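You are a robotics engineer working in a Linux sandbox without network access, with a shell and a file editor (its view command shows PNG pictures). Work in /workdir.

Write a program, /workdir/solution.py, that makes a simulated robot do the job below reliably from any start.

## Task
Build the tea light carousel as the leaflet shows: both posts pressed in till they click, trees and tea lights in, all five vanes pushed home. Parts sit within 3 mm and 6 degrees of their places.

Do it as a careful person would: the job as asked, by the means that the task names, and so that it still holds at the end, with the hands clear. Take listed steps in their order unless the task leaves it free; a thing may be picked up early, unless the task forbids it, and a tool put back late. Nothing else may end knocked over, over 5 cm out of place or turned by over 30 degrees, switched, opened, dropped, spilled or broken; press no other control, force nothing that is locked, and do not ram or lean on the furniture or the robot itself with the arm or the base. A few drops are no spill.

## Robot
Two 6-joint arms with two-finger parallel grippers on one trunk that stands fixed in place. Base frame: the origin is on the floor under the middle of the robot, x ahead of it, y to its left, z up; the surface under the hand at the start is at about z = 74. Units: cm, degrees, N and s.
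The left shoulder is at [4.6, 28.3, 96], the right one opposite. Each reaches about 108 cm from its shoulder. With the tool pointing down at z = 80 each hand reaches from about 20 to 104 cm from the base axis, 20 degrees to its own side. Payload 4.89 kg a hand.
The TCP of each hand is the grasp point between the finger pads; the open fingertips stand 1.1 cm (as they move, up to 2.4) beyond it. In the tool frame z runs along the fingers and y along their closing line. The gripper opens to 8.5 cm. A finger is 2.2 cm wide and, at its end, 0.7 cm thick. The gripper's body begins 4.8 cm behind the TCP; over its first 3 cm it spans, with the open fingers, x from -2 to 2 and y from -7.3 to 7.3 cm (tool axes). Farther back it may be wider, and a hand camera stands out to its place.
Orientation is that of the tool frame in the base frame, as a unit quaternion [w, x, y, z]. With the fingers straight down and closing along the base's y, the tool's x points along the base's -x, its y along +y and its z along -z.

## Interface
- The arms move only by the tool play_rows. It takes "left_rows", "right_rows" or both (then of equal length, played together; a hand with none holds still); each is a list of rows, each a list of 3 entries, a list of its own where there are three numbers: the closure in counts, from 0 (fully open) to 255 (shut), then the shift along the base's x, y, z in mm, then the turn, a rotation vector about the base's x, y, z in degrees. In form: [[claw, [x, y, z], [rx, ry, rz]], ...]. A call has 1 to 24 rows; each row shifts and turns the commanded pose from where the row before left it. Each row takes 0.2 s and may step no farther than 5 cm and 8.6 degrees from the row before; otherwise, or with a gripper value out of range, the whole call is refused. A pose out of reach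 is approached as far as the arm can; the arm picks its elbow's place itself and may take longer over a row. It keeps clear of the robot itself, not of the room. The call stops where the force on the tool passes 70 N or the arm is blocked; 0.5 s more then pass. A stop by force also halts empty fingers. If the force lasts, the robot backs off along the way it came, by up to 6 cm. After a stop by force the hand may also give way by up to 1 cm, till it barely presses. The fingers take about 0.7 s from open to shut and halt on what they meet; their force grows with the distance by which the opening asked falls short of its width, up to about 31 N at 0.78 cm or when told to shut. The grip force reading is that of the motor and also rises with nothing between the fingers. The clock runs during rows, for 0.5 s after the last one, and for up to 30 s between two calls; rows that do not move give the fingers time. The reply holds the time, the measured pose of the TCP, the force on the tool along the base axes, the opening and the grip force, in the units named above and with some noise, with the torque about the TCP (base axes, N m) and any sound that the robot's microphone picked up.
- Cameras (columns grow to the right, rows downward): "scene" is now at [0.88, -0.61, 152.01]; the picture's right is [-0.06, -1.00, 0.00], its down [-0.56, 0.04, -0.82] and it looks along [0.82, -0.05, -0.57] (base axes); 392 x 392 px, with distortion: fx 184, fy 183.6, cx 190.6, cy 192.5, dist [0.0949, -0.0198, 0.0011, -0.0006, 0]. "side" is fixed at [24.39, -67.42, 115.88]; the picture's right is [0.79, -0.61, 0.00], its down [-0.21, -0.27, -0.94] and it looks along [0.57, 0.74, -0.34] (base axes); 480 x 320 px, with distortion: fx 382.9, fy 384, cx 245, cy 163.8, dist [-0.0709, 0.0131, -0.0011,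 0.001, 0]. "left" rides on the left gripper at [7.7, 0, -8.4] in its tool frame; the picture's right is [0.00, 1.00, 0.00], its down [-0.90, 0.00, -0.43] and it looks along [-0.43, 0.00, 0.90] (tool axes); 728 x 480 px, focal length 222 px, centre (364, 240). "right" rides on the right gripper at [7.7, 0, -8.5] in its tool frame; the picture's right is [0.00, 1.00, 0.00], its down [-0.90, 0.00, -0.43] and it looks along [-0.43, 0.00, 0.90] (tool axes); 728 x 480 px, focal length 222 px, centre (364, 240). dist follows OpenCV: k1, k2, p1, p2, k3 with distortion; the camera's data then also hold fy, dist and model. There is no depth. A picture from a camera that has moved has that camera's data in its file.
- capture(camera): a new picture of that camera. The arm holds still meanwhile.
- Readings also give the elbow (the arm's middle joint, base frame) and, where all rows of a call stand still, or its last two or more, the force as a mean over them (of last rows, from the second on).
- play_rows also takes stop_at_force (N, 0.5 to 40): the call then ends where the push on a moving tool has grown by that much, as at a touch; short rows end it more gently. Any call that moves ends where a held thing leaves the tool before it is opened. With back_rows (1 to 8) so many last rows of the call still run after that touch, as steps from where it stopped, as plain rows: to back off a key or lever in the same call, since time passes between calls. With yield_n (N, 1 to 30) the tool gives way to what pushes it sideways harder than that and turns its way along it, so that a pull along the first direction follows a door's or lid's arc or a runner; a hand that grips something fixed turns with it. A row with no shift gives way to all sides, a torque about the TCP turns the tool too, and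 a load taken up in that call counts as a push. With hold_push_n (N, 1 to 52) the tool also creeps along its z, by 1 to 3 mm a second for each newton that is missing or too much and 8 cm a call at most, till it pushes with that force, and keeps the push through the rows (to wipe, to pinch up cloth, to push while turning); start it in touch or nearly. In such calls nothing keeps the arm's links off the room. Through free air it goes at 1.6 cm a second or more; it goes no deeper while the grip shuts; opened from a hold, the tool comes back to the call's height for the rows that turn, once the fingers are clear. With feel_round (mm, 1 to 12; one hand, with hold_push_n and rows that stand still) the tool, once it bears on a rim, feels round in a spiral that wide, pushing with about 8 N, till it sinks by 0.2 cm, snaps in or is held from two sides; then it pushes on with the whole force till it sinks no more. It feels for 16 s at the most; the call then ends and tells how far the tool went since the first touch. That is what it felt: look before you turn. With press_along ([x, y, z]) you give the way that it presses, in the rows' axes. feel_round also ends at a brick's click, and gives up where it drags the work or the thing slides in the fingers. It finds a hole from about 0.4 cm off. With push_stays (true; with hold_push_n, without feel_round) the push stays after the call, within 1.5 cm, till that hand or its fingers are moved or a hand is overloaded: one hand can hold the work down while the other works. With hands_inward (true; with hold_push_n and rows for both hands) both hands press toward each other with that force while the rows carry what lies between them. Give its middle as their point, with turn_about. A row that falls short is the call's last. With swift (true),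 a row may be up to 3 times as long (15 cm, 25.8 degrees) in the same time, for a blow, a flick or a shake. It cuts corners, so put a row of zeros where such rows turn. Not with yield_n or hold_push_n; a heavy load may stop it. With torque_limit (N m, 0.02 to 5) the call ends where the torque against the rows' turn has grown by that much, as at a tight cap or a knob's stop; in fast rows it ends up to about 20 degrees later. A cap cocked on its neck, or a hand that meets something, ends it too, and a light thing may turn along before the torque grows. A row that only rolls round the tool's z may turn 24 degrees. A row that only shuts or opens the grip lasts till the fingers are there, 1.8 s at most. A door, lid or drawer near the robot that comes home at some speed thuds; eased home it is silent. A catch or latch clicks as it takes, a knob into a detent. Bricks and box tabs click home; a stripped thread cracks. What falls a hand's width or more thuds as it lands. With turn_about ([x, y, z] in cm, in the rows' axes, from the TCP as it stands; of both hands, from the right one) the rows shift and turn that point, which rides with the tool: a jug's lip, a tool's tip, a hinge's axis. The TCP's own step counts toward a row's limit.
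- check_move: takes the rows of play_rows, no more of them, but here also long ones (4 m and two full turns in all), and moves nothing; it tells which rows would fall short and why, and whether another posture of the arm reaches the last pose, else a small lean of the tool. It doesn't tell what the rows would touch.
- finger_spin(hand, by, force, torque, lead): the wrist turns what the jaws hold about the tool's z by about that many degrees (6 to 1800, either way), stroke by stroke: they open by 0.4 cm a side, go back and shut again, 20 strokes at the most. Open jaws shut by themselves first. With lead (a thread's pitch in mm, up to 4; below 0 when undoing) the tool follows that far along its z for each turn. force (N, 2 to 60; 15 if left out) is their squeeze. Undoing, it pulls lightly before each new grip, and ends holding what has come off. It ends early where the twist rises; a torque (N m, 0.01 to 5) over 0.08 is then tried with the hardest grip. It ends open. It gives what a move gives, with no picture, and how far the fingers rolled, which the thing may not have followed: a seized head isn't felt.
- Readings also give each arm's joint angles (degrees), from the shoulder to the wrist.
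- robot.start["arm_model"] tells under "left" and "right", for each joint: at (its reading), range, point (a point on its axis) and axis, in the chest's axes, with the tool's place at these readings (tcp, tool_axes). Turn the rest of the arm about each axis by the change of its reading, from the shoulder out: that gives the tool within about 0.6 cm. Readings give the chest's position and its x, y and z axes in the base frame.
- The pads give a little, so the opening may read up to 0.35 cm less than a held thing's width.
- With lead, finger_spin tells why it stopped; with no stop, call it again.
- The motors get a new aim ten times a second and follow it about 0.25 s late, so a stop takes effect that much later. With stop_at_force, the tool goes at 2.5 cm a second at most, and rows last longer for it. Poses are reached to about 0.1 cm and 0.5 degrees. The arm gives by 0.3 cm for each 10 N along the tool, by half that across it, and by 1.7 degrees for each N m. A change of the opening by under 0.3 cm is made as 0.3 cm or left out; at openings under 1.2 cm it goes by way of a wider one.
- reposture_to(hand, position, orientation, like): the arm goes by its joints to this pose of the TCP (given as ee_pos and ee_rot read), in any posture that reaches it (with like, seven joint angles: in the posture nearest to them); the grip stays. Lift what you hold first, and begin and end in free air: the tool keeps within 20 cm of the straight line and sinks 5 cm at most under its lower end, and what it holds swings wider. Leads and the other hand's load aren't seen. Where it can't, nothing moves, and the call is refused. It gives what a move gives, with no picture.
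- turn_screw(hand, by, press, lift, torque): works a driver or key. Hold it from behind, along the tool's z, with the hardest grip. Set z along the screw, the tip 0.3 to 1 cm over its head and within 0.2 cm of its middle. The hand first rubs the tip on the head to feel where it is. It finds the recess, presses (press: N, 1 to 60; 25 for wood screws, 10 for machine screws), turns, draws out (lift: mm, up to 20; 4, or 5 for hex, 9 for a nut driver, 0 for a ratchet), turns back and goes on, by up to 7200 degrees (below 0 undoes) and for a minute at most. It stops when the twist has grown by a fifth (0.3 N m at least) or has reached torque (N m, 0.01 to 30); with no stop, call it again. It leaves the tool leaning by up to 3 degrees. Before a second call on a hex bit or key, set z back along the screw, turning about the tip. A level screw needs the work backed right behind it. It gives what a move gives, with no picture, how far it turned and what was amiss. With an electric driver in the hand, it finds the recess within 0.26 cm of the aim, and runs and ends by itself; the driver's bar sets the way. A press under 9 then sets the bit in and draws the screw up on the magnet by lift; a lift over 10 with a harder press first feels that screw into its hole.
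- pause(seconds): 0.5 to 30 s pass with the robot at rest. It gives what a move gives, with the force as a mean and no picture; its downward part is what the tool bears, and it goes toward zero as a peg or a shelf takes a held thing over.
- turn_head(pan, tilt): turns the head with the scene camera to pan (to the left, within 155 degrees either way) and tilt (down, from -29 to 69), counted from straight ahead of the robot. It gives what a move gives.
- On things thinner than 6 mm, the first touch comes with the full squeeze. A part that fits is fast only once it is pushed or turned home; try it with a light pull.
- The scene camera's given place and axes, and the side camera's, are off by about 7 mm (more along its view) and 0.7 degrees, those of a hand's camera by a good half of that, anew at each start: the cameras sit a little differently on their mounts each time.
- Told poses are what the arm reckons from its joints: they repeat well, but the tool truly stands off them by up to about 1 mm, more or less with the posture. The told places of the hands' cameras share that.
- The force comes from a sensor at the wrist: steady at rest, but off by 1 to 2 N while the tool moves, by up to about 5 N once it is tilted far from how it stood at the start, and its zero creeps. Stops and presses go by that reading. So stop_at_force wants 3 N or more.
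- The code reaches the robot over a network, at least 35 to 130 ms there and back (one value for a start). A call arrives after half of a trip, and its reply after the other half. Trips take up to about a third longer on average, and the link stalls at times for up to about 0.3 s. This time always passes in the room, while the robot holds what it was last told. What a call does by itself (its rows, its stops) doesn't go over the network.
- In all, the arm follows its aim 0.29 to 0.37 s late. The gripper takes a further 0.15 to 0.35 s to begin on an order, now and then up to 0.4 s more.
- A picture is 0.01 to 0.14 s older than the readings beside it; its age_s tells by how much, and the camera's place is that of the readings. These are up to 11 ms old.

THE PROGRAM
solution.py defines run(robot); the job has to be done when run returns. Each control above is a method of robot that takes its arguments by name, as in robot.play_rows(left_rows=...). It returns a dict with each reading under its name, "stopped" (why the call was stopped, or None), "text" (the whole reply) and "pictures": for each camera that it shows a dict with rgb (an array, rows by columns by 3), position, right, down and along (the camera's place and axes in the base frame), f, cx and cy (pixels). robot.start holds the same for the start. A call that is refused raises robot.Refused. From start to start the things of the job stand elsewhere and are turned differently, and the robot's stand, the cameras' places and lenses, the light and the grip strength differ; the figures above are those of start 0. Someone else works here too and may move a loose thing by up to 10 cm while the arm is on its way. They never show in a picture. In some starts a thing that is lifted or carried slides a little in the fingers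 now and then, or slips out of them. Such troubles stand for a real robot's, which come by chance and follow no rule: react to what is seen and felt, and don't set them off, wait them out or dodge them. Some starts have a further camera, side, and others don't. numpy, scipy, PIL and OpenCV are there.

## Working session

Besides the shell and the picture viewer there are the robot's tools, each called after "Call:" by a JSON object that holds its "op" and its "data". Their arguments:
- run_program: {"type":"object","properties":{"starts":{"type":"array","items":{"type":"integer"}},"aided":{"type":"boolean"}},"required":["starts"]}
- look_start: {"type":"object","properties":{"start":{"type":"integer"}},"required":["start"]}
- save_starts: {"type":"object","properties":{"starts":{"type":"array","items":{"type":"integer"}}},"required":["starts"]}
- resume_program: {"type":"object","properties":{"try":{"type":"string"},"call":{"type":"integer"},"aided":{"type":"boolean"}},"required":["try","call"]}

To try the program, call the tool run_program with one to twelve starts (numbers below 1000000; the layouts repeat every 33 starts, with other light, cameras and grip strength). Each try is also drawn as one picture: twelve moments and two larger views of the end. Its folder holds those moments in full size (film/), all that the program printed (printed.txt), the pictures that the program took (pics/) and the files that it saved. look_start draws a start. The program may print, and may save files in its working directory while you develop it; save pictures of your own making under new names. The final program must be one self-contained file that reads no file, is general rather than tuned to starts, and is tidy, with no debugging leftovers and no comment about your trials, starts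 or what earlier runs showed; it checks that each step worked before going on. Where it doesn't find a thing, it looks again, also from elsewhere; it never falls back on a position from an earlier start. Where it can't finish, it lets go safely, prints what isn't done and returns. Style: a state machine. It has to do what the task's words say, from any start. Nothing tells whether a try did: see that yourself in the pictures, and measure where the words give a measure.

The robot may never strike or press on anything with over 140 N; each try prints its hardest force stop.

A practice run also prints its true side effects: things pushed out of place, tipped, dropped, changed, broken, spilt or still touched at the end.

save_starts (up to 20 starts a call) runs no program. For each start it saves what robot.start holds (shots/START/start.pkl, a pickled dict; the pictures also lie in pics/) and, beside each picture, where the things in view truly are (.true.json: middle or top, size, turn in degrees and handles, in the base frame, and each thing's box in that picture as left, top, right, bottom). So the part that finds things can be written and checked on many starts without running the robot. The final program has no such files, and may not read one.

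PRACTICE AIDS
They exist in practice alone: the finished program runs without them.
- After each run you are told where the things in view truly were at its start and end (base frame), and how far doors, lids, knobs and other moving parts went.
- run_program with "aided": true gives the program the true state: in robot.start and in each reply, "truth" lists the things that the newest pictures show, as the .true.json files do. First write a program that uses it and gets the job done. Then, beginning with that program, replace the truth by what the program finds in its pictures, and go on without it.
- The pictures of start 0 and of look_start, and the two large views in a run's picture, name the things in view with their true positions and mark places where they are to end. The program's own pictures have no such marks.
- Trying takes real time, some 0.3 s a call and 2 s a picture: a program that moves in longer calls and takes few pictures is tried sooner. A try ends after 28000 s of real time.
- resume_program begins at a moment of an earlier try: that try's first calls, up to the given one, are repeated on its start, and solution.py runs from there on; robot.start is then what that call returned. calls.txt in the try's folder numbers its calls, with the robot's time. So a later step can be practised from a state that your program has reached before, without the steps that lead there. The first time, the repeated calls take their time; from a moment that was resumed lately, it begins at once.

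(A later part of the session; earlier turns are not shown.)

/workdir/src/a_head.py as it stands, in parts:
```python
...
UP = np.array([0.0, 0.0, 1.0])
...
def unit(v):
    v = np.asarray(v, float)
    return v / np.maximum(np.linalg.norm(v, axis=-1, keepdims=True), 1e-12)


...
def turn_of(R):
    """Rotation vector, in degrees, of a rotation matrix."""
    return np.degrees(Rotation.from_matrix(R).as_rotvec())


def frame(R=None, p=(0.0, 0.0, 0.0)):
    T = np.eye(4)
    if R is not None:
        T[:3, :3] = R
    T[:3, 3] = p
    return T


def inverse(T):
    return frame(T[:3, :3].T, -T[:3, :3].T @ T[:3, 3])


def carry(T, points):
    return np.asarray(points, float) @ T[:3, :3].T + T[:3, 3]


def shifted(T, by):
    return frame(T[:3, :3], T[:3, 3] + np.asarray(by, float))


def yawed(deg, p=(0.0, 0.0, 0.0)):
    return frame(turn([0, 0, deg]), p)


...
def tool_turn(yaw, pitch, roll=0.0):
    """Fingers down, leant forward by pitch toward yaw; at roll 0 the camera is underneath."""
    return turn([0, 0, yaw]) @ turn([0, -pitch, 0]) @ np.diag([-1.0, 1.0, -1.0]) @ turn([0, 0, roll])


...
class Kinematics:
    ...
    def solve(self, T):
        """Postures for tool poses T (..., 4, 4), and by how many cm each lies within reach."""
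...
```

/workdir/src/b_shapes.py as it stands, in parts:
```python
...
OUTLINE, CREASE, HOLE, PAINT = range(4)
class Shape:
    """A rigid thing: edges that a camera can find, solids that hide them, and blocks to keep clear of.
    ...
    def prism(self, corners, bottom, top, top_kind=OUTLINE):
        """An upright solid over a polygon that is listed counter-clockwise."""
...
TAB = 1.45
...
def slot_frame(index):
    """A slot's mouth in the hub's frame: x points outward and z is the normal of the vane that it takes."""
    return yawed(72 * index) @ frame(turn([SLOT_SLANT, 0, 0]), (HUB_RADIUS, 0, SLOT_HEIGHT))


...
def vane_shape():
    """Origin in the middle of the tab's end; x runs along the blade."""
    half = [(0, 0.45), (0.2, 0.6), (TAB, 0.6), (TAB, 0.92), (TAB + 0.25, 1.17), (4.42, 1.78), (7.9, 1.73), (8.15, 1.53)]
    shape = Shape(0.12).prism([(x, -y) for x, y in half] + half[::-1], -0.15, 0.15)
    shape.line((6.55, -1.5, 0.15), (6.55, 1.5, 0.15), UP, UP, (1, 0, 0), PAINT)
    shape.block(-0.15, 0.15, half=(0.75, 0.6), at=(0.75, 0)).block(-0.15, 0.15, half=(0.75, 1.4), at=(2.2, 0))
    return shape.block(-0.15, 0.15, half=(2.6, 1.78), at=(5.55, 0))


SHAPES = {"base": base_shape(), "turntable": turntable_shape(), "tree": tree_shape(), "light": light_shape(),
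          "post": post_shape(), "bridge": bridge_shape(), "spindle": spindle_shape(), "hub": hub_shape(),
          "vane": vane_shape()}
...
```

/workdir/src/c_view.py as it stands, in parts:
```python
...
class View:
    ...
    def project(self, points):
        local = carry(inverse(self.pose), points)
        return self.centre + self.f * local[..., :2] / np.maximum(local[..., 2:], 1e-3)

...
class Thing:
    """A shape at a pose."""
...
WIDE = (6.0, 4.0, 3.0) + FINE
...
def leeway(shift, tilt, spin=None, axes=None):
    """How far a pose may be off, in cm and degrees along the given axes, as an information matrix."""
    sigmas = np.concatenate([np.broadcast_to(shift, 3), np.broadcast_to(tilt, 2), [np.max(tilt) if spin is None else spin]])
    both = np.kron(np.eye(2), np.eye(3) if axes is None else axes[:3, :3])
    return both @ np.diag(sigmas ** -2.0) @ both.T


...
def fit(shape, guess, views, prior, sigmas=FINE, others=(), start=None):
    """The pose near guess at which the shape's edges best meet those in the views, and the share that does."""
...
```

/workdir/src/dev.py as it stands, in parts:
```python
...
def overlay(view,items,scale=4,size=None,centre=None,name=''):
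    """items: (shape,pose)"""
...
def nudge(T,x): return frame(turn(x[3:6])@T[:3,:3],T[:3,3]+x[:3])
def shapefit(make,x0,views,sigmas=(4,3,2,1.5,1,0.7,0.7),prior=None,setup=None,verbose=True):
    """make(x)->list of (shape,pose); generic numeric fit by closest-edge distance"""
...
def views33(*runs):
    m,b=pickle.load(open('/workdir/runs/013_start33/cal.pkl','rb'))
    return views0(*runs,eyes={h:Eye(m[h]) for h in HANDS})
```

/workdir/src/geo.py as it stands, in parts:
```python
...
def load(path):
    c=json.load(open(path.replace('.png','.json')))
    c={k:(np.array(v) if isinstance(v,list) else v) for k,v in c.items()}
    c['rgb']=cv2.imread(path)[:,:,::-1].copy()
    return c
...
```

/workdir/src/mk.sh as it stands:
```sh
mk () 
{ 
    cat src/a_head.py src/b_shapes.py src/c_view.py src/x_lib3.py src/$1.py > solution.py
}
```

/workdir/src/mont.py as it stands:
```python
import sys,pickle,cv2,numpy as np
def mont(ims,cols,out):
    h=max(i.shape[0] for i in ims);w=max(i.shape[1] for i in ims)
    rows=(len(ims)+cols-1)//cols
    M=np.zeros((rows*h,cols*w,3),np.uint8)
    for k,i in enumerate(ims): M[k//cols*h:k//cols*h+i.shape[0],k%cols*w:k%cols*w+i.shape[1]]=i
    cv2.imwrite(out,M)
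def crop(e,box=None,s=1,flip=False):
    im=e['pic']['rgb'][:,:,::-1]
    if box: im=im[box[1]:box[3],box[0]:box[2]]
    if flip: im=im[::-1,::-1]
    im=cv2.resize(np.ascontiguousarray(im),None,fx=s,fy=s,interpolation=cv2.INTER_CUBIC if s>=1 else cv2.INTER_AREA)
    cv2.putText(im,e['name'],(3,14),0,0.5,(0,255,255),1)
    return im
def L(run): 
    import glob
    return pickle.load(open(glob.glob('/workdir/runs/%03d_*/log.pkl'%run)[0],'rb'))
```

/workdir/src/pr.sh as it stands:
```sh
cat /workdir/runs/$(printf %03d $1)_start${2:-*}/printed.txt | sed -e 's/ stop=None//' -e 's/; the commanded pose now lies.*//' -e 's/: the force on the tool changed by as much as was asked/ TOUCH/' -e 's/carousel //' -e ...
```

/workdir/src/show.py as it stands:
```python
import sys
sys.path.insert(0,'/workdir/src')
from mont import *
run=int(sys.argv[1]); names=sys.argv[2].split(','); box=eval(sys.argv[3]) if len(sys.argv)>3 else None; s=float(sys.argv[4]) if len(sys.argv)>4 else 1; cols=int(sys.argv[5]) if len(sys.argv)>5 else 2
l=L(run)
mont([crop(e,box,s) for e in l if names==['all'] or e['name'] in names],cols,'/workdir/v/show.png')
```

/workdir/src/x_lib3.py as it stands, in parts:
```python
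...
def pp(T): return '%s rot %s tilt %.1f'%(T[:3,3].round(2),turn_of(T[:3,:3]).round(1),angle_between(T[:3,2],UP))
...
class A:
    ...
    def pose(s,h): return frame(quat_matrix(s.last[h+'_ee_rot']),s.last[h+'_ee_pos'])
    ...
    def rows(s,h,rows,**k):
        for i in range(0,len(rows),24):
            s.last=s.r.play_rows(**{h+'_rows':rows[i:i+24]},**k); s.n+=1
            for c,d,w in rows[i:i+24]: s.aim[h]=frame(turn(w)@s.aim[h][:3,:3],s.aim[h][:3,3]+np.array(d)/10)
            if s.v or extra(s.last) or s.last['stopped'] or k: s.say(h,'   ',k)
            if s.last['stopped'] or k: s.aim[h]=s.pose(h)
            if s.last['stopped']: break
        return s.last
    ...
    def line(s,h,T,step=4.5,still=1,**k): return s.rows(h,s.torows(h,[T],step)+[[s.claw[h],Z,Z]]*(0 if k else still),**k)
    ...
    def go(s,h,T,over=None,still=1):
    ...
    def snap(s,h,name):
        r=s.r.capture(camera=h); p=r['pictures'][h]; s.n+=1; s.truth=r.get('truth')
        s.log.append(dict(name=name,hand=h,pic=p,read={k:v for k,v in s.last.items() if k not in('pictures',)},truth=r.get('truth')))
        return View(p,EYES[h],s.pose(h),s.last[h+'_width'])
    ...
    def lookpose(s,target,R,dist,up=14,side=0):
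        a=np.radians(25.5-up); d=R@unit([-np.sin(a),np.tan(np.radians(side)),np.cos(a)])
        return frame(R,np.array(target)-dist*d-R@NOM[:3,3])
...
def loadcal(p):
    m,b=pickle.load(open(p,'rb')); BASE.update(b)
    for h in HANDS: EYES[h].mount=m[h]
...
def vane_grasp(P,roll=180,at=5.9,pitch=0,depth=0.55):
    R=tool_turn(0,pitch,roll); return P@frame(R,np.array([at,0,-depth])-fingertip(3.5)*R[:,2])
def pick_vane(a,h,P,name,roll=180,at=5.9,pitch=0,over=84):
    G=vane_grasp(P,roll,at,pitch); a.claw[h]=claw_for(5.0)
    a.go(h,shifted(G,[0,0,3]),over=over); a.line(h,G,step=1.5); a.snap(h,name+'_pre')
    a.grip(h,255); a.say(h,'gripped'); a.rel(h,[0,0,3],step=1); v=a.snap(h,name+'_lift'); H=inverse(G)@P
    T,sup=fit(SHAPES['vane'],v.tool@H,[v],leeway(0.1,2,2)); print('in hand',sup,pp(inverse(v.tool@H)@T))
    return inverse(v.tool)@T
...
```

```bash
cd /workdir; sh src/pr.sh 21 33 260 | head -14; python3 src/show.py 21 s0,s1,s3,s4,w6,s5 '(200,140,560,440)' 1.4 3
```

```text
#0 start r t522.8 p[82.82, -7.34, 94.93] f[0.7, 1.7, -0.1] tq[-0.23, 0.11, -0.1] w3.59 g24.5 
       turntable [83.7, 0.0, 78.6] 94.0 0       bridge [83.7, 0.0, 88.4] -90.0 0       spindle [83.7, -0.1, 86.2] -108.0 0       hub [83.7, -0.1, 93.4] -162.0 0       vane [83.7, -5.4, 93.4] -90.0 31       base [83.7, 0.0, 76.4] -90.0 0
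#2 open r t524.5 p[82.82, -7.34, 94.93] f[0.7, 1.6, 0.0] tq[-0.22, 0.12, -0.09] w4.81 g0.1 
       turntable [83.7, 0.0, 78.6] 94.0 0       bridge [83.7, 0.0, 88.4] -90.0 0       spindle [83.7, -0.1, 86.2] -108.0 0       hub [83.8, -0.2, 93.4] -162.0 5       vane [83.7, -5.5, 92.8] -90.0 31       base [83.7, 0.0, 76.4] -90.0 0
       turntable [83.7, 0.0, 78.6] 94.0 0       bridge [83.7, 0.0, 88.4] -90.0 0       spindle [83.7, -0.1, 86.2] -108.0 0       hub [83.8, -0.2, 93.4] -162.0 5       vane [83.7, -5.5, 92.8] -90.0 31       base [83.7, 0.0, 76.4] -90.0 0
       turntable [83.7, 0.0, 78.6] 94.0 0       bridge [83.7, 0.0, 88.4] -90.0 0       spindle [83.7, -0.1, 86.2] -108.0 0       hub [83.8, -0.2, 93.4] -162.0 5       vane [83.7, -5.5, 92.8] -90.0 31       base [83.7, 0.0, 76.4] -90.0 0
       turntable [83.7, 0.0, 78.6] 94.0 0       bridge [83.7, 0.0, 88.4] -90.0 0       spindle [83.8, -0.1, 86.2] -105.0 1       hub [83.9, -0.2, 93.4] -159.0 5       vane [84.0, -5.5, 92.8] -88.0 30       base [83.7, 0.0, 76.4] -90.0 0
#10 swing 1 r t544.8 p[84.28, -7.39, 94.95] f[0.5, 1.8, -0.2] tq[-0.23, 0.09, -0.11] w0.00 g19.3 
       turntable [83.7, 0.0, 78.6] 94.0 0       bridge [83.7, 0.0, 88.4] -90.0 0       spindle [83.8, -0.1, 86.2] -96.0 1       hub [83.9, -0.2, 93.4] -149.0 5       vane [85.0, -5.4, 92.8] -78.0 30       base [83.7, 0.0, 76.4] -90.0 0
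(array([ 15.43,  47.86, -25.04,  29.86,  -2.06, -87.28]), np.float64(15.48474882925079))
#12 swing 2 r t546.5 p[85.81, -7.11, 94.97] f[0.1, 1.8, 0.0] tq[-0.25, 0.04, -0.08] w0.00 g19.0 
       turntable [83.7, 0.0, 78.6] 94.0 0       bridge [83.7, 0.0, 88.4] -90.0 0       spindle [83.8, -0.1, 86.2] -86.0 1       hub [83.9, -0.2, 93.4] -137.0 6       vane [86.0, -5.1, 92.7] -67.0 30       base [83.7, 0.0, 76.4] -90.0 0
(array([ 13.39,  46.4 , -23.78,  29.55,   4.92, -99.48]), np.float64(14.721274455699088))
#14 swing 3 r t548.1 p[87.2, -6.51, 94.96] f[0.4, 1.2, 0.1] tq[-0.16, 0.11, -0.02] w0.00 g18.8 
```

View /workdir/v/show.png

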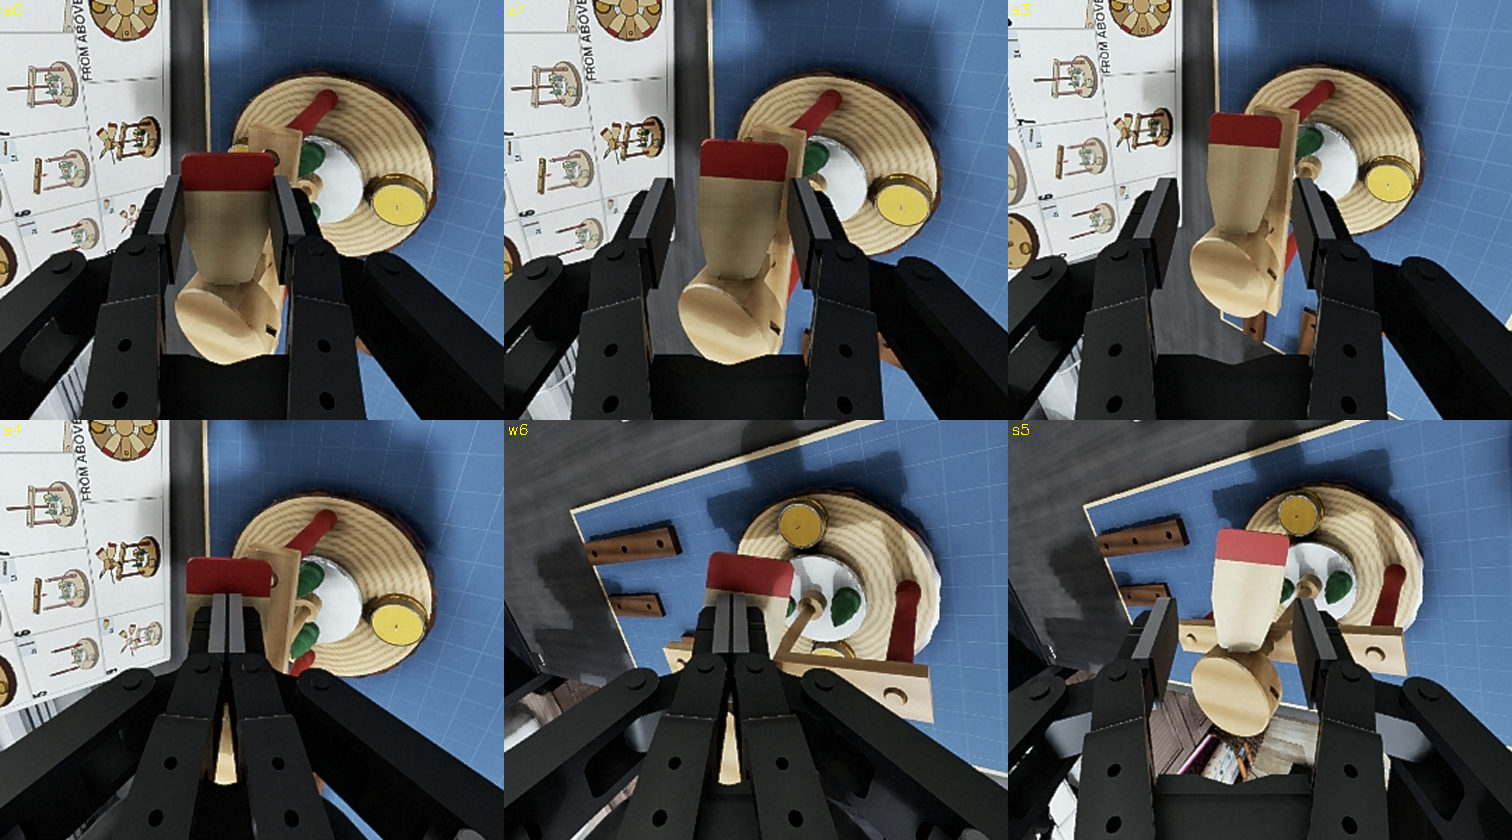

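```bash
cd /workdir; cat > /tmp/a.py <<'EOF'
import sys; sys.path.insert(0,'/workdir/src')
from mont import *
for r in range(13,22):
    try: print(r,[e['name'] for e in L(r)])
    except Exception as e: print(r,e)
EOF
python3 /tmp/a.py; cat src/t_vane.py; cat src/mont.py; sed -n '/^def job/,$p' runs/017_start33/solution.py;  sed -n '/^def job/,$p' runs/019_start33/solution.py
```

```text
13 ['calr0', 'calr1', 'calr2', 'calr3', 'calr4', 'call0', 'call1', 'call2', 'call3', 'call4', 'turn0', 'turn1', 'turn_pre', 'turn_grip', 'turn_lift', 'turn_over', 'turn_down', 'turn_open', 'turnset0', 'turnset1', 'tree00', 'tree01', 'tree0_pre', 'tree0_grip', 'tree0_lift', 'tree0_over', 'tree0_down', 'tree0_open', 'tree10', 'tree11', 'tree1_pre', 'tree1_grip', 'tree1_lift', 'tree1_over', 'tree1_down', 'tree1_open', 'light00', 'light01', 'light0_pre', 'light0_grip', 'light0_lift', 'light0_over', 'light0_down', 'light0_open', 'light10', 'light11', 'light1_pre', 'light1_grip', 'light1_lift', 'light1_over', 'light1_down', 'light1_open']
14 ['base0', 'base1', 'post00', 'post01', 'post0_pre', 'post0_grip', 'post0_lift', 'post0_over', 'post0_down', 'post0_pressed', 'post0_open', 'post10', 'post11', 'post1_pre', 'post1_grip', 'post1_lift', 'post1_over', 'post1_down', 'post1_pressed', 'post1_open']
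15 ['post-10', 'post-11', 'post10', 'post11', 'bridge0', 'bridge1', 'bridge_pre', 'bridge_grip', 'bridge_lift', 'bridge_over', 'bridge_down', 'bridge_open', 'bridgeset0', 'bridgeset1', 'bridgeset0', 'bridgeset1', 'spindle0', 'spindle1', 'spindle_pre', 'spindle_grip', 'spindle_lift', 'spindle_over', 'spindle_down', 'spindle_mid', 'spindle_low', 'spindle_open', 'spindleset0', 'spindleset1']
16 ['spindleset0', 'spindleset1', 'hub0', 'hub1', 'hub_pre', 'hub_grip', 'hub_lift', 'hub_over', 'hub_down', 'hub_open', 'hubset0', 'hubset1', 'vane0', 'vane1']
17 ['v_pre', 'v_lift', 'far', 'near', 'push0', 'push1', 'push2', 'push3', 'push4', 'push5', 'push6', 'push7', 'push8', 'push9', 'push10']
18 ['near', 'near', 'near', 'push0', 'push1', 'push2', 'push3', 'push4', 'push5', 'push6', 'push7', 'push8', 'push9', 'push10']
19 ['near', 'near', 'near', 'push0', 'push1', 'push2', 'push3', 'push4', 'push5', 'push6', 'push7', 'push8', 'push9', 'push10', 'push11']
20 ['back', 'push0', 'push1', 'push2', 'push3', 'push4', 'push5', 'push6', 'push7', 'push8', 'push9', 'push10', 'push11', 'push12', 'push13', 'back2']
21 ['s0', 's1', 's2', 's3', 's4', 'w1', 'w2', 'w3', 'w4', 'w5', 'w6', 's5']
exec(open('/workdir/src/dev.py').read())
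V=views33(16,17); V0=views0(5)
P=frame(None,[74.6,-24.54,75.74])
ims=[]
for n,v in (('vane0',V['vane0']),('vane1',V['vane1']),('v_pre',V['v_pre'])):
    ims.append(overlay(v,[(SHAPES['vane'],P)],scale=None,size=(500,640),name=n))
mont(ims,3,'/workdir/v/o.png')
import sys,pickle,cv2,numpy as np
def mont(ims,cols,out):
    h=max(i.shape[0] for i in ims);w=max(i.shape[1] for i in ims)
    rows=(len(ims)+cols-1)//cols
    M=np.zeros((rows*h,cols*w,3),np.uint8)
    for k,i in enumerate(ims): M[k//cols*h:k//cols*h+i.shape[0],k%cols*w:k%cols*w+i.shape[1]]=i
    cv2.imwrite(out,M)
def crop(e,box=None,s=1,flip=False):
    im=e['pic']['rgb'][:,:,::-1]
    if box: im=im[box[1]:box[3],box[0]:box[2]]
    if flip: im=im[::-1,::-1]
    im=cv2.resize(np.ascontiguousarray(im),None,fx=s,fy=s,interpolation=cv2.INTER_CUBIC if s>=1 else cv2.INTER_AREA)
    cv2.putText(im,e['name'],(3,14),0,0.5,(0,255,255),1)
    return im
def L(run): 
    import glob
    return pickle.load(open(glob.glob('/workdir/runs/%03d_*/log.pkl'%run)[0],'rb'))
def job(a):
    loadcal('/workdir/runs/013_start33/cal.pkl'); h='right'
    HB,P=pickle.load(open('/workdir/runs/016_start33/st.pkl','rb'))
    P=yawed(heading(P[:3,0]),[*P[:2,3],75.76])
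    H=pick_vane(a,h,P,'v')
    slot=HB@slot_frame(1); out=slot[:3,0]; T=slot@inverse(H)
    a.go(h,shifted(T,out*3),over=97); v=a.snap(h,'far'); high(a)
    a.line(h,shifted(T,out*0.5)); v=a.snap(h,'near'); high(a)
    Q,sup=fit(SHAPES['vane'],v.tool@H,[v],leeway(0.1,2,2)); print('vane',sup,pp(inverse(slot)@Q))
    Q2,sup=fit(SHAPES['hub'],HB,[v],leeway(0.1,0.5,2),others=[Thing('vane',Q)]); print('hub',sup,pp(Q2))
    for k in range(11):
        a.rows(h,[[255,list(out*-2.0),Z],[255,Z,Z],[255,Z,Z]]); a.say(h,'push',k); a.snap(h,'push%d'%k); high(a)
def job(a):
    loadcal('/workdir/runs/013_start33/cal.pkl'); h='right'
    HB,P=pickle.load(open('/workdir/runs/016_start33/st.pkl','rb'))
    H=inverse(vane_grasp(np.eye(4)))
    for it in range(3):
        v=a.snap(h,'near')
        Q,sup=fit(SHAPES['vane'],v.tool@H,[v],leeway((0.2,0.03,0.1),(0.3,1),1,axes=v.tool@H))
        Q2,sup2=fit(SHAPES['hub'],HB,[v],leeway((0.1,0.1,0.03),0.3,2),others=[Thing('vane',Q)])
        slot=Q2@slot_frame(1); out=slot[:3,0]; print('vane in slot',sup,sup2,pp(inverse(slot)@Q))
        if it==2: break
        T=slot@frame(None,[0,0,0.11])@inverse(Q)@v.tool; T=T@inverse(v.tool)@a.aim[h]
        a.line(h,shifted(T,out*1.2),still=0); a.line(h,shifted(T,out*0.4))
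    for k in range(12):
        a.rows(h,[[255,list(out*-2.0),Z],[255,Z,Z],[255,Z,Z]]); a.say(h,'push',k); a.snap(h,'push%d'%k); high(a)
```

```bash
cd /workdir; cat > src/e5.py <<'EOF'

CLAW={'left':165,'right':0}
def job(a):
    loadcal('/workdir/runs/013_start33/cal.pkl'); h='right'
    HB,P=pickle.load(open('/workdir/runs/016_start33/st.pkl','rb')); print(pp(HB),pp(P))
    C=np.array([78.7,-24.5,75.72])
    for i,(yaw,pitch,roll,dist,up) in enumerate([(0,0,0,14,14),(0,0,180,14,14),(0,0,90,14,14),(0,0,-90,14,14),(0,35,0,13,25),(50,35,0,13,25),(-50,30,0,14,25),(0,30,160,15,0),(60,35,160,15,0)]):
        T=a.lookpose(C,tool_turn(yaw,pitch,roll),dist,up)
        if T[2,3]<80: T=a.lookpose(C,tool_turn(yaw,pitch,roll),dist+2,up)
        print(i,T[:3,3],a.k[h].solve(T))
        a.go(h,T,over=84); a.snap(h,'vane%d'%i)
    C=HB[:3,3]+[0,0,1]
    for i,(yaw,pitch,roll,dist,up) in enumerate([(0,40,0,15,25),(40,40,0,15,25),(80,40,0,15,25),(30,65,0,14,25),(70,65,0,14,25),(10,75,0,14,25),(30,40,160,16,0),(70,45,160,16,0)]):
        T=a.lookpose(C,tool_turn(yaw,pitch,roll),dist,up)
        print(i,T[:3,3],a.k[h].solve(T))
        if a.k[h].solve(T)[1]>0: a.go(h,T,over=100); a.snap(h,'hub%d'%i)
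EOF
. src/mk.sh; mk e5
```

```text
(no output)
```

Call:
{"op": "resume_program", "data": {"try": "016_start33", "call": 304, "aided": true}}

```text
start 33: the program ran to its end; ended at 578 s after 42 calls; force stops 0; side effects: none; picture: runs/022_start33/film.png
truly, at the start (base frame, cm): carousel turntable middle [73.7, 25.9, 76.5], turned 100.0 degrees; wooden tree middle [78.0, 34.0, 77.5], turned 178.0 degrees; beeswax tea light middle [68.4, -19.0, 75.7], turned -90.0 degrees; wooden tree middle [82.0, 16.9, 77.5], turned 5.0 degrees; beeswax tea light middle [75.2, -38.1, 75.4], turned 61.0 degrees; carousel bridge middle [64.9, -6.7, 75.4], turned -107.0 degrees; carousel spindle middle [90.4, 26.0, 82.4], turned -90.0 degrees; carousel hub middle [79.6, -14.5, 75.9], turned -176.0 degrees; carousel vane middle [89.7, -17.5, 75.7], turned 0.0 degrees; carousel vane middle [89.7, -24.5, 75.7], turned 0.0 degrees; carousel vane middle [89.7, -31.5, 75.7], turned 0.0 degrees; carousel vane middle [78.7, -24.5, 75.7], turned 0.0 degrees; carousel vane middle [78.7, -31.5, 75.7], turned 0.0 degrees; carousel post middle [90.4, 33.0, 81.7], turned -90.0 degrees; carousel post middle [90.4, 19.0, 81.7], turned -90.0 degrees; carousel project board middle [80.4, 0.0, 75.1], turned -90.0 degrees
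truly, at the end (base frame, cm): carousel turntable middle [83.7, 0.0, 78.6], turned 94.0 degrees; wooden tree middle [83.5, 2.8, 80.5], turned 124.0 degrees; beeswax tea light middle [90.5, -0.1, 77.7], turned -21.0 degrees; wooden tree middle [83.9, -2.9, 80.5], turned -48.0 degrees; beeswax tea light middle [76.8, 0.0, 77.7], turned 62.0 degrees; carousel bridge middle [83.7, 0.0, 88.4], turned -90.0 degrees; carousel spindle middle [83.7, -0.1, 86.2], turned -108.0 degrees; carousel hub middle [83.7, -0.1, 93.4], turned -162.0 degrees; carousel vane middle [89.7, -17.5, 75.7], turned 0.0 degrees; carousel vane middle [89.7, -24.5, 75.7], turned 0.0 degrees; carousel vane middle [89.7, -31.5, 75.7], turned 0.0 degrees; carousel vane middle [78.7, -24.5, 75.7], turned 0.0 degrees; carousel vane middle [78.7, -31.5, 75.7], turned 0.0 degrees; carousel post middle [83.7, 7.2, 82.4], turned -102.0 degrees; carousel post middle [83.7, -7.2, 82.4], turned -102.0 degrees; carousel base middle [83.7, 0.0, 76.4], turned -90.0 degrees
[83.73 -0.1  92.41] rot [  -0.    -0.2 -161.7] tilt 0.1 [ 74.59 -24.55  75.83] rot [-0.4 -0.5  0.2] tilt 0.6
0 [ 83.59 -24.5   81.05] (array([  3.01,  38.59, -26.13,   0.  ,   0.  ,   3.01]), np.float64(12.567065312113527))
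1 [ 73.81 -24.5   81.05] (array([   3.44,   50.09,  -36.57,    0.  ,    0.  , -176.56]), np.float64(-1.3903295282165544))
UNREACHABLE -1.3903295282165544 [ 73.81 -24.5   84.  ] [   3.44   52.37  -33.2     0.      0.   -176.56]
   off by [-0.01  0.26 -0.01]
#5     {} r t497.1 p[73.8, -24.25, 81.06] f[0.1, 0.5, 0.8] tq[-0.09, 0.03, 0.01] w8.51 g0.1 stop=None right hand out of reach, approached as far as the arm can: row 1 (row 1: joint 6 at its end (1 is at the shoulder); short by 0.5 cm and 2.0 degrees)
2 [ 78.7  -29.39  81.05] (array([ -0.62,  45.82, -32.8 ,   0.  ,   0.  ,  89.38]), np.float64(16.0))
   off by [-0.07  0.22  0.01]
3 [ 78.7  -19.61  81.05] (array([  6.97,  43.07, -30.3 ,   0.  ,   0.  , -83.03]), np.float64(16.0))
4 [ 82.25 -24.5   83.84] (array([  3.73,  47.  , -48.05,  34.94,  -2.14,   3.06]), np.float64(15.464835898309738))
5 [ 80.98 -21.78  83.84] (array([ -3.32,  47.92, -45.05,  22.7 ,  27.39, -47.72]), np.float64(9.152870567305513))
6 [ 81.1  -27.37  84.36] (array([  8.74,  45.8 , -37.8 ,  16.68, -25.3 ,  54.97]), np.float64(9.674330587682277))
7 [ 74.93 -24.62  81.57] (array([  3.97,  51.7 , -54.26,  29.94,  -1.98, 163.44]), np.float64(1.8902874577610618))
8 [ 76.67 -28.26  81.22] (array([-10.59,  50.18, -49.64,  13.1 ,  32.75,  93.28]), np.float64(7.812598084650784))
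0 [ 85.26  -0.1  103.33] (array([ 23.21,  46.08, -16.08,  37.64, -14.67,  18.18]), np.float64(11.607299281380833))
1 [ 84.9    0.88 103.33] (array([ 15.8 ,  48.49, -17.89,  37.43,  15.28, -19.  ]), np.float64(12.180298918834607))
   off by [ 0.08 -0.04  0.12]
2 [ 83.99   1.41 103.33] (array([ 10.85,  43.27,  -9.  ,  16.63,  36.92, -63.56]), np.float64(6.770403498117517))
3 [ 82.09  -1.05 102.63] (array([ 15.71,  48.95, -38.13,  64.3 ,  12.93,  -6.14]), np.float64(11.891877072409343))
4 [ 83.08  -1.88 102.63] (array([  4.97,  45.26, -30.75,  42.16,  55.24, -42.22]), np.float64(2.189016810500915))
5 [ 80.32  -0.7  102.17] (array([ 23.77,  43.94, -42.95,  74.58, -13.29,   3.63]), np.float64(8.118625127446457))
6 [80.   -2.57 97.57] (array([ 16.29,  52.96, -30.91,  39.19,   8.76, 149.41]), np.float64(5.396251130050871))
7 [82.34 -4.71 97.17] (array([  6.25,  48.44, -26.63,  23.86,  39.36, 104.89]), np.float64(6.160294520971862))
```

```bash
cd /workdir; cat > src/t_vane2.py <<'EOF'
exec(open('/workdir/src/dev.py').read())
V=views33(22)
vs=[V['vane%d'%i] for i in range(9)]
def vane(x):
    L,tab,tw,cw,sw,w1,x1,w2,paint,th=x
    half=[(0,cw),(0.2,tw),(tab,tw),(tab,sw),(tab+0.25,sw+0.25),(x1,w1),(L-0.25,w2),(L,w2-0.2)]
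    s=Shape(0.12).prism([(a,-b) for a,b in half]+half[::-1],-th,th)
    s.line((paint,-1.5,th),(paint,1.5,th),UP,UP,(1,0,0),PAINT)
    return s
def make(x): return [(vane(x[6:]),nudge(frame(None,[74.6,-24.53,75.75]),x[:6]))]
x0=[0,0,0,0,0,0, 8.15,1.45,0.6,0.45,0.92,1.78,4.42,1.73,6.55,0.15]
x=shapefit(make,x0,vs,sigmas=(2,1.5,1,0.7,0.7),prior=[1]*3+[3]*3+[0.3]*9+[0.02]); print(x.round(3))
sh,T=make(x)[0]
mont([overlay(v,[(sh,T)],scale=None,size=(500,420),name=str(i)) for i,v in enumerate(vs)],3,'/workdir/v/o.png')
EOF
python3 src/t_vane2.py
```

```text
2 rms 0.755 inl 0.90
1.5 rms 0.363 inl 0.90
1 rms 0.352 inl 0.90
0.7 rms 0.337 inl 0.89
0.7 rms 0.334 inl 0.89
[-0.017 -0.015  0.035  0.16  -0.129 -0.026  8.194  1.449  0.611  0.474  0.938  1.811  4.469  1.789  6.599  0.146]
```

View /workdir/v/o.png

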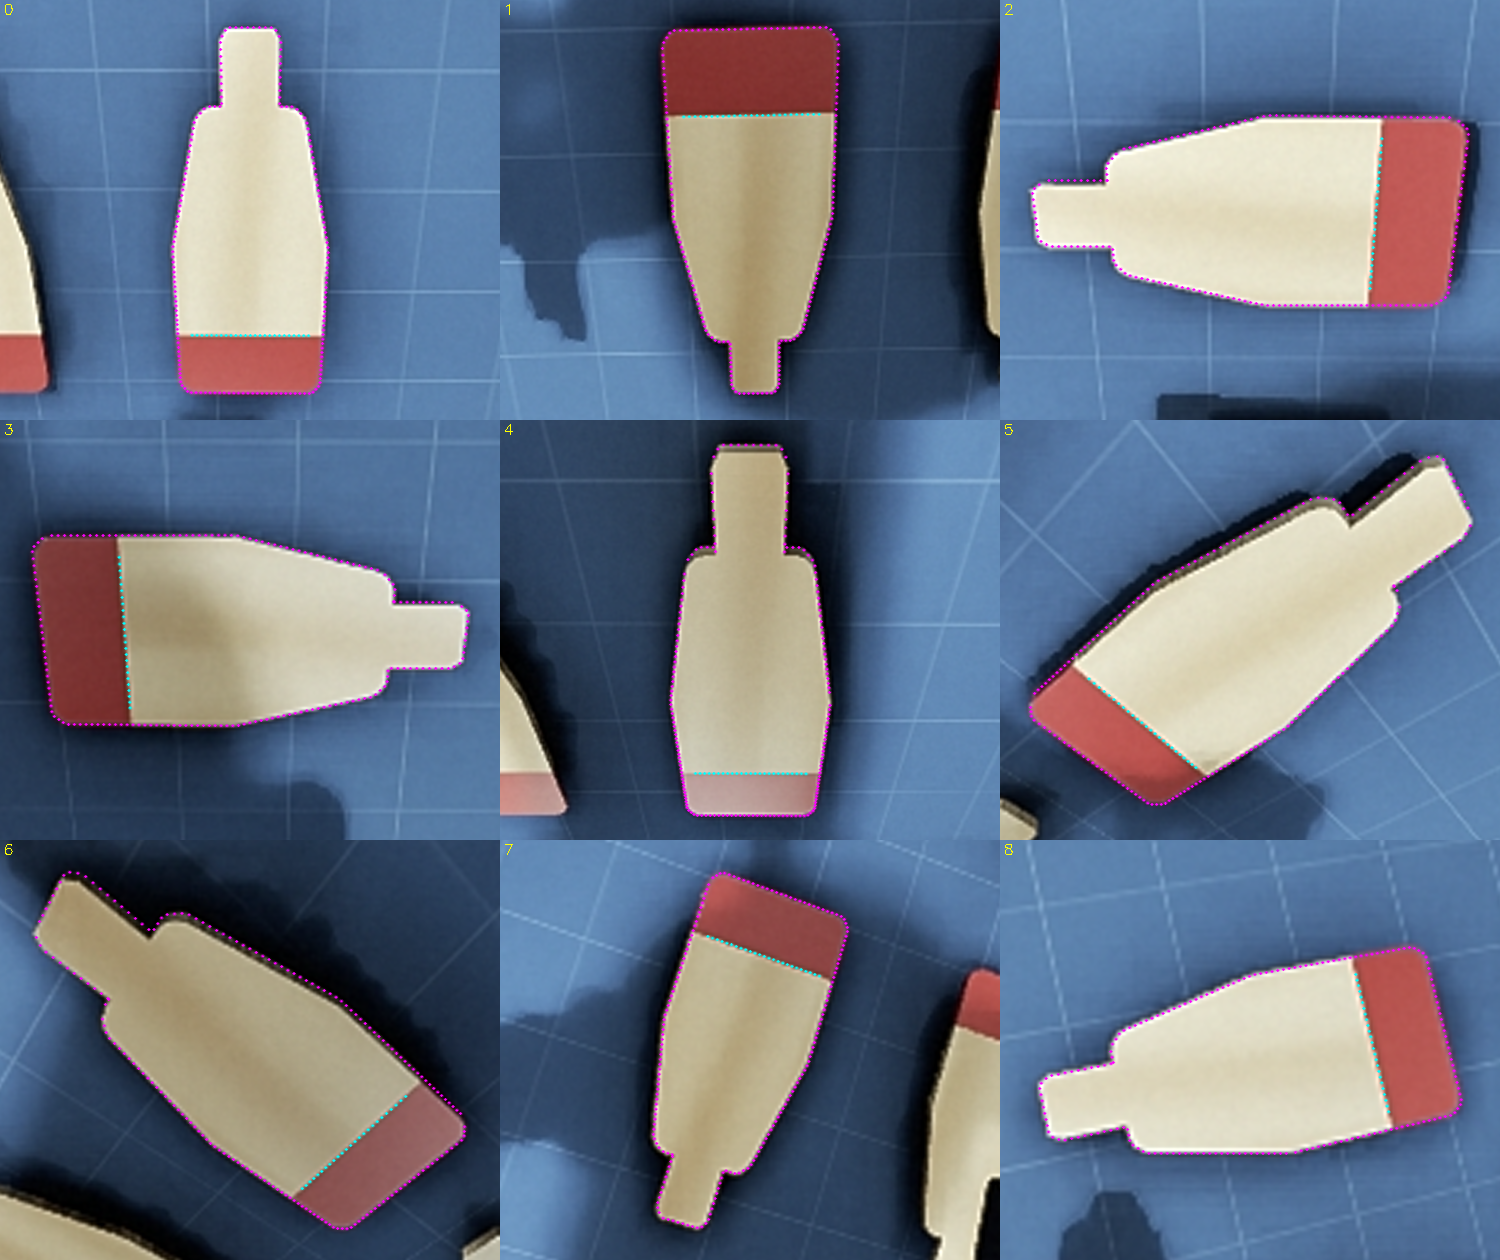

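```bash
cd /workdir; python3 - <<'EOF'
import re
s=open('src/b_shapes.py').read()
s=s.replace("half = [(0, 0.45), (0.2, 0.6), (TAB, 0.6), (TAB, 0.92), (TAB + 0.25, 1.17), (4.42, 1.78), (7.9, 1.73), (8.15, 1.53)]","half = [(0, 0.47), (0.2, 0.6), (TAB, 0.6), (TAB, 0.93), (TAB + 0.25, 1.18), (4.47, 1.8), (7.95, 1.79), (8.2, 1.59)]")
s=s.replace("shape.line((6.55, -1.5, 0.15), (6.55, 1.5, 0.15)","shape.line((6.6, -1.5, 0.15), (6.6, 1.5, 0.15)")
s=s.replace("half=(2.6, 1.78), at=(5.55, 0)","half=(2.62, 1.8), at=(5.58, 0)")
open('src/b_shapes.py','w').write(s)
EOF
cat > src/t_hub2.py <<'EOF'
exec(open('/workdir/src/dev.py').read())
V=views33(22)
vs=[V['hub%d'%i] for i in range(8)]
HB=yawed(-161.7,[83.73,-0.1,92.41])
T,sup=fit(SHAPES['hub'],HB,vs,leeway(0.2,2)); print(T[:3,3],turn_of(T[:3,:3]),sup)
for v in vs:
    Q,sup=fit(SHAPES['hub'],T,[v],leeway(0.2,2)); D=inverse(T)@Q; print((Q[:3,3]-T[:3,3]).round(2),turn_of(D[:3,:3]).round(1),round(sup,2))
ims=[]
for i,v in enumerate(vs):
    ims.append(overlay(v,[(SHAPES['hub'],T)],scale=None,size=(380,300),name=str(i)))
for i in (3,4,5,7):
    v=vs[i]; k=max(range(5),key=lambda k:(T@slot_frame(k))[:3,0]@unit(v.pose[:3,3]-T[:3,3])); c=v.project((T@slot_frame(k))[:3,3])
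    ims.append(overlay(v,[(SHAPES['hub'],T)],scale=12,size=(380,300),centre=c,name=str(i)))
P=frame(None,[74.583,-24.545,75.785])
for i in (4,5,6,7):
    v=V['vane%d'%i]; ims.append(overlay(v,[(SHAPES['vane'],P)],scale=9,size=(380,300),centre=v.project(carry(P,[0.8,0,0])),name=str(i)))
mont(ims,4,'/workdir/v/o.png')
EOF
python3 src/t_hub2.py
```

```text
[83.71281967 -0.09582345 92.4015066 ] [  -0.14093802   -0.03566249 -161.72109728] 0.7127015199578661
[ 0.01 -0.02 -0.05] [-0.   0.  -0.2] 0.69
[ 0.02 -0.   -0.02] [-0.2  0.1 -0.2] 0.62
[0.01 0.02 0.01] [-0.2  0.1  0. ] 0.8
[ 0.06  0.03 -0.02] [-0.   0.1  0. ] 0.79
[ 0.   -0.03  0.01] [0.2 0.1 0. ] 0.84
[ 0.05  0.03 -0.01] [ 0.   0.1 -0.1] 0.74
[-0.01 -0.01 -0.05] [-0.8 -0.3  0. ] 0.58
[ 0.01 -0.   -0.03] [-0.   0.6 -0. ] 0.59
```

View /workdir/v/o.png

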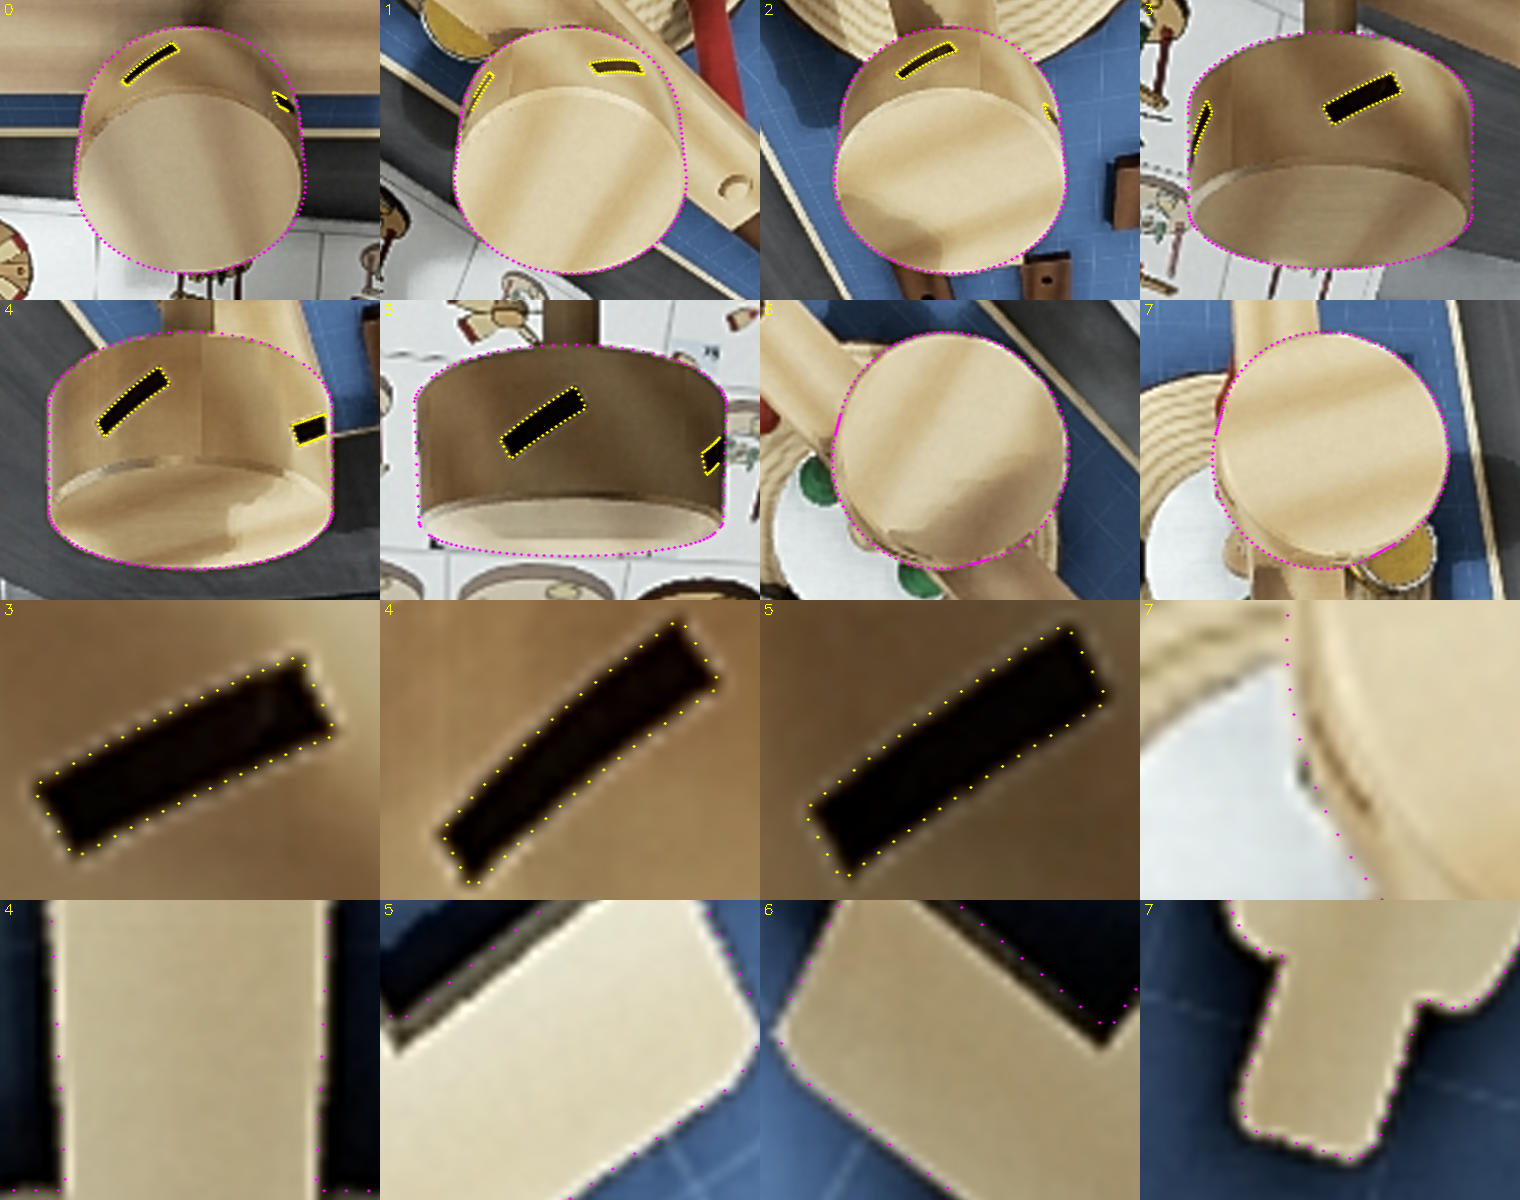

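```bash
cd /workdir; cat > src/e6.py <<'EOF'

CLAW={'left':165,'right':0}
def hubtruth(a):
    t={x['name'].split()[-1]:x for x in a.truth if x['centre'][2]>85 or 'base' in x['name']}
    return t
def job(a):
    loadcal('/workdir/runs/013_start33/cal.pkl'); h='right'
    HB=yawed(-161.7,[83.71,-0.1,92.40]); P=yawed(0,[74.583,-24.545,75.785])
    G=vane_grasp(P,170*0+180); 
    H=pick_vane(a,h,P,'v')
    slot=HB@slot_frame(1); out=slot[:3,0]; T=slot@inverse(H)
    a.go(h,shifted(T,out*3),over=97); v=a.snap(h,'far')
    a.line(h,shifted(T,out*0.6)); H0=H
    for dy,dz in [(0,0),(0,.06),(0,-.06),(0,.12),(0,-.12),(0,.18),(0,-.18),(.12,0),(-.12,0),(.25,0),(-.25,0),(0,0.25),(0,-0.25)]:
        for it in range(2):
            v=a.snap(h,'near')
            Q,sup=fit(SHAPES['vane'],v.tool@H0,[v],leeway((0.1,0.03,0.1),(0.5,1),1,axes=v.tool@H0))
            Q2,sup2=fit(SHAPES['hub'],frame(HB[:3,:3],[*HB[:2,3],92.40]),[v],leeway((0.2,0.2,0.02),1.5,4),WIDE[2:],others=[Thing('vane',Q)])
            HB=Q2; slot=Q2@slot_frame(1); out=slot[:3,0]; D=inverse(slot)@Q
            if it==1: break
            T=slot@frame(None,[0,dy,dz])@inverse(Q)@v.tool; T=T@inverse(v.tool)@a.aim[h]
            a.line(h,shifted(T,out*1.2),still=0); a.line(h,shifted(T,out*0.3))
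        H=inverse(v.tool)@Q; t0=hubtruth(a)
        a.rows(h,[[255,list(out*-1.0),Z]]*9+[[255,Z,Z]]); v=a.snap(h,'in'); t=hubtruth(a); E=inverse(slot)@v.tool@H
        print((dy,dz),'sup %.2f %.2f'%(sup,sup2),'inhand',(inverse(H0)@H)[:3,3],'est',D[:3,3],turn_of(D[:3,:3]).round(1),'end',E[:3,3],'hub moved',np.array(t['hub']['centre'])-t0['hub']['centre'],t['hub']['yaw']-t0['hub']['yaw'],t['hub']['tilt'],'gap %.1f'%np.linalg.norm(np.array(t['hub']['centre'])-t['vane']['centre']),a.last[h+'_force'])
        a.rows(h,[[255,list(out*2.0),Z]]*6+[[255,Z,Z]])
EOF
. src/mk.sh; mk e6
```

```text
(no output)
```

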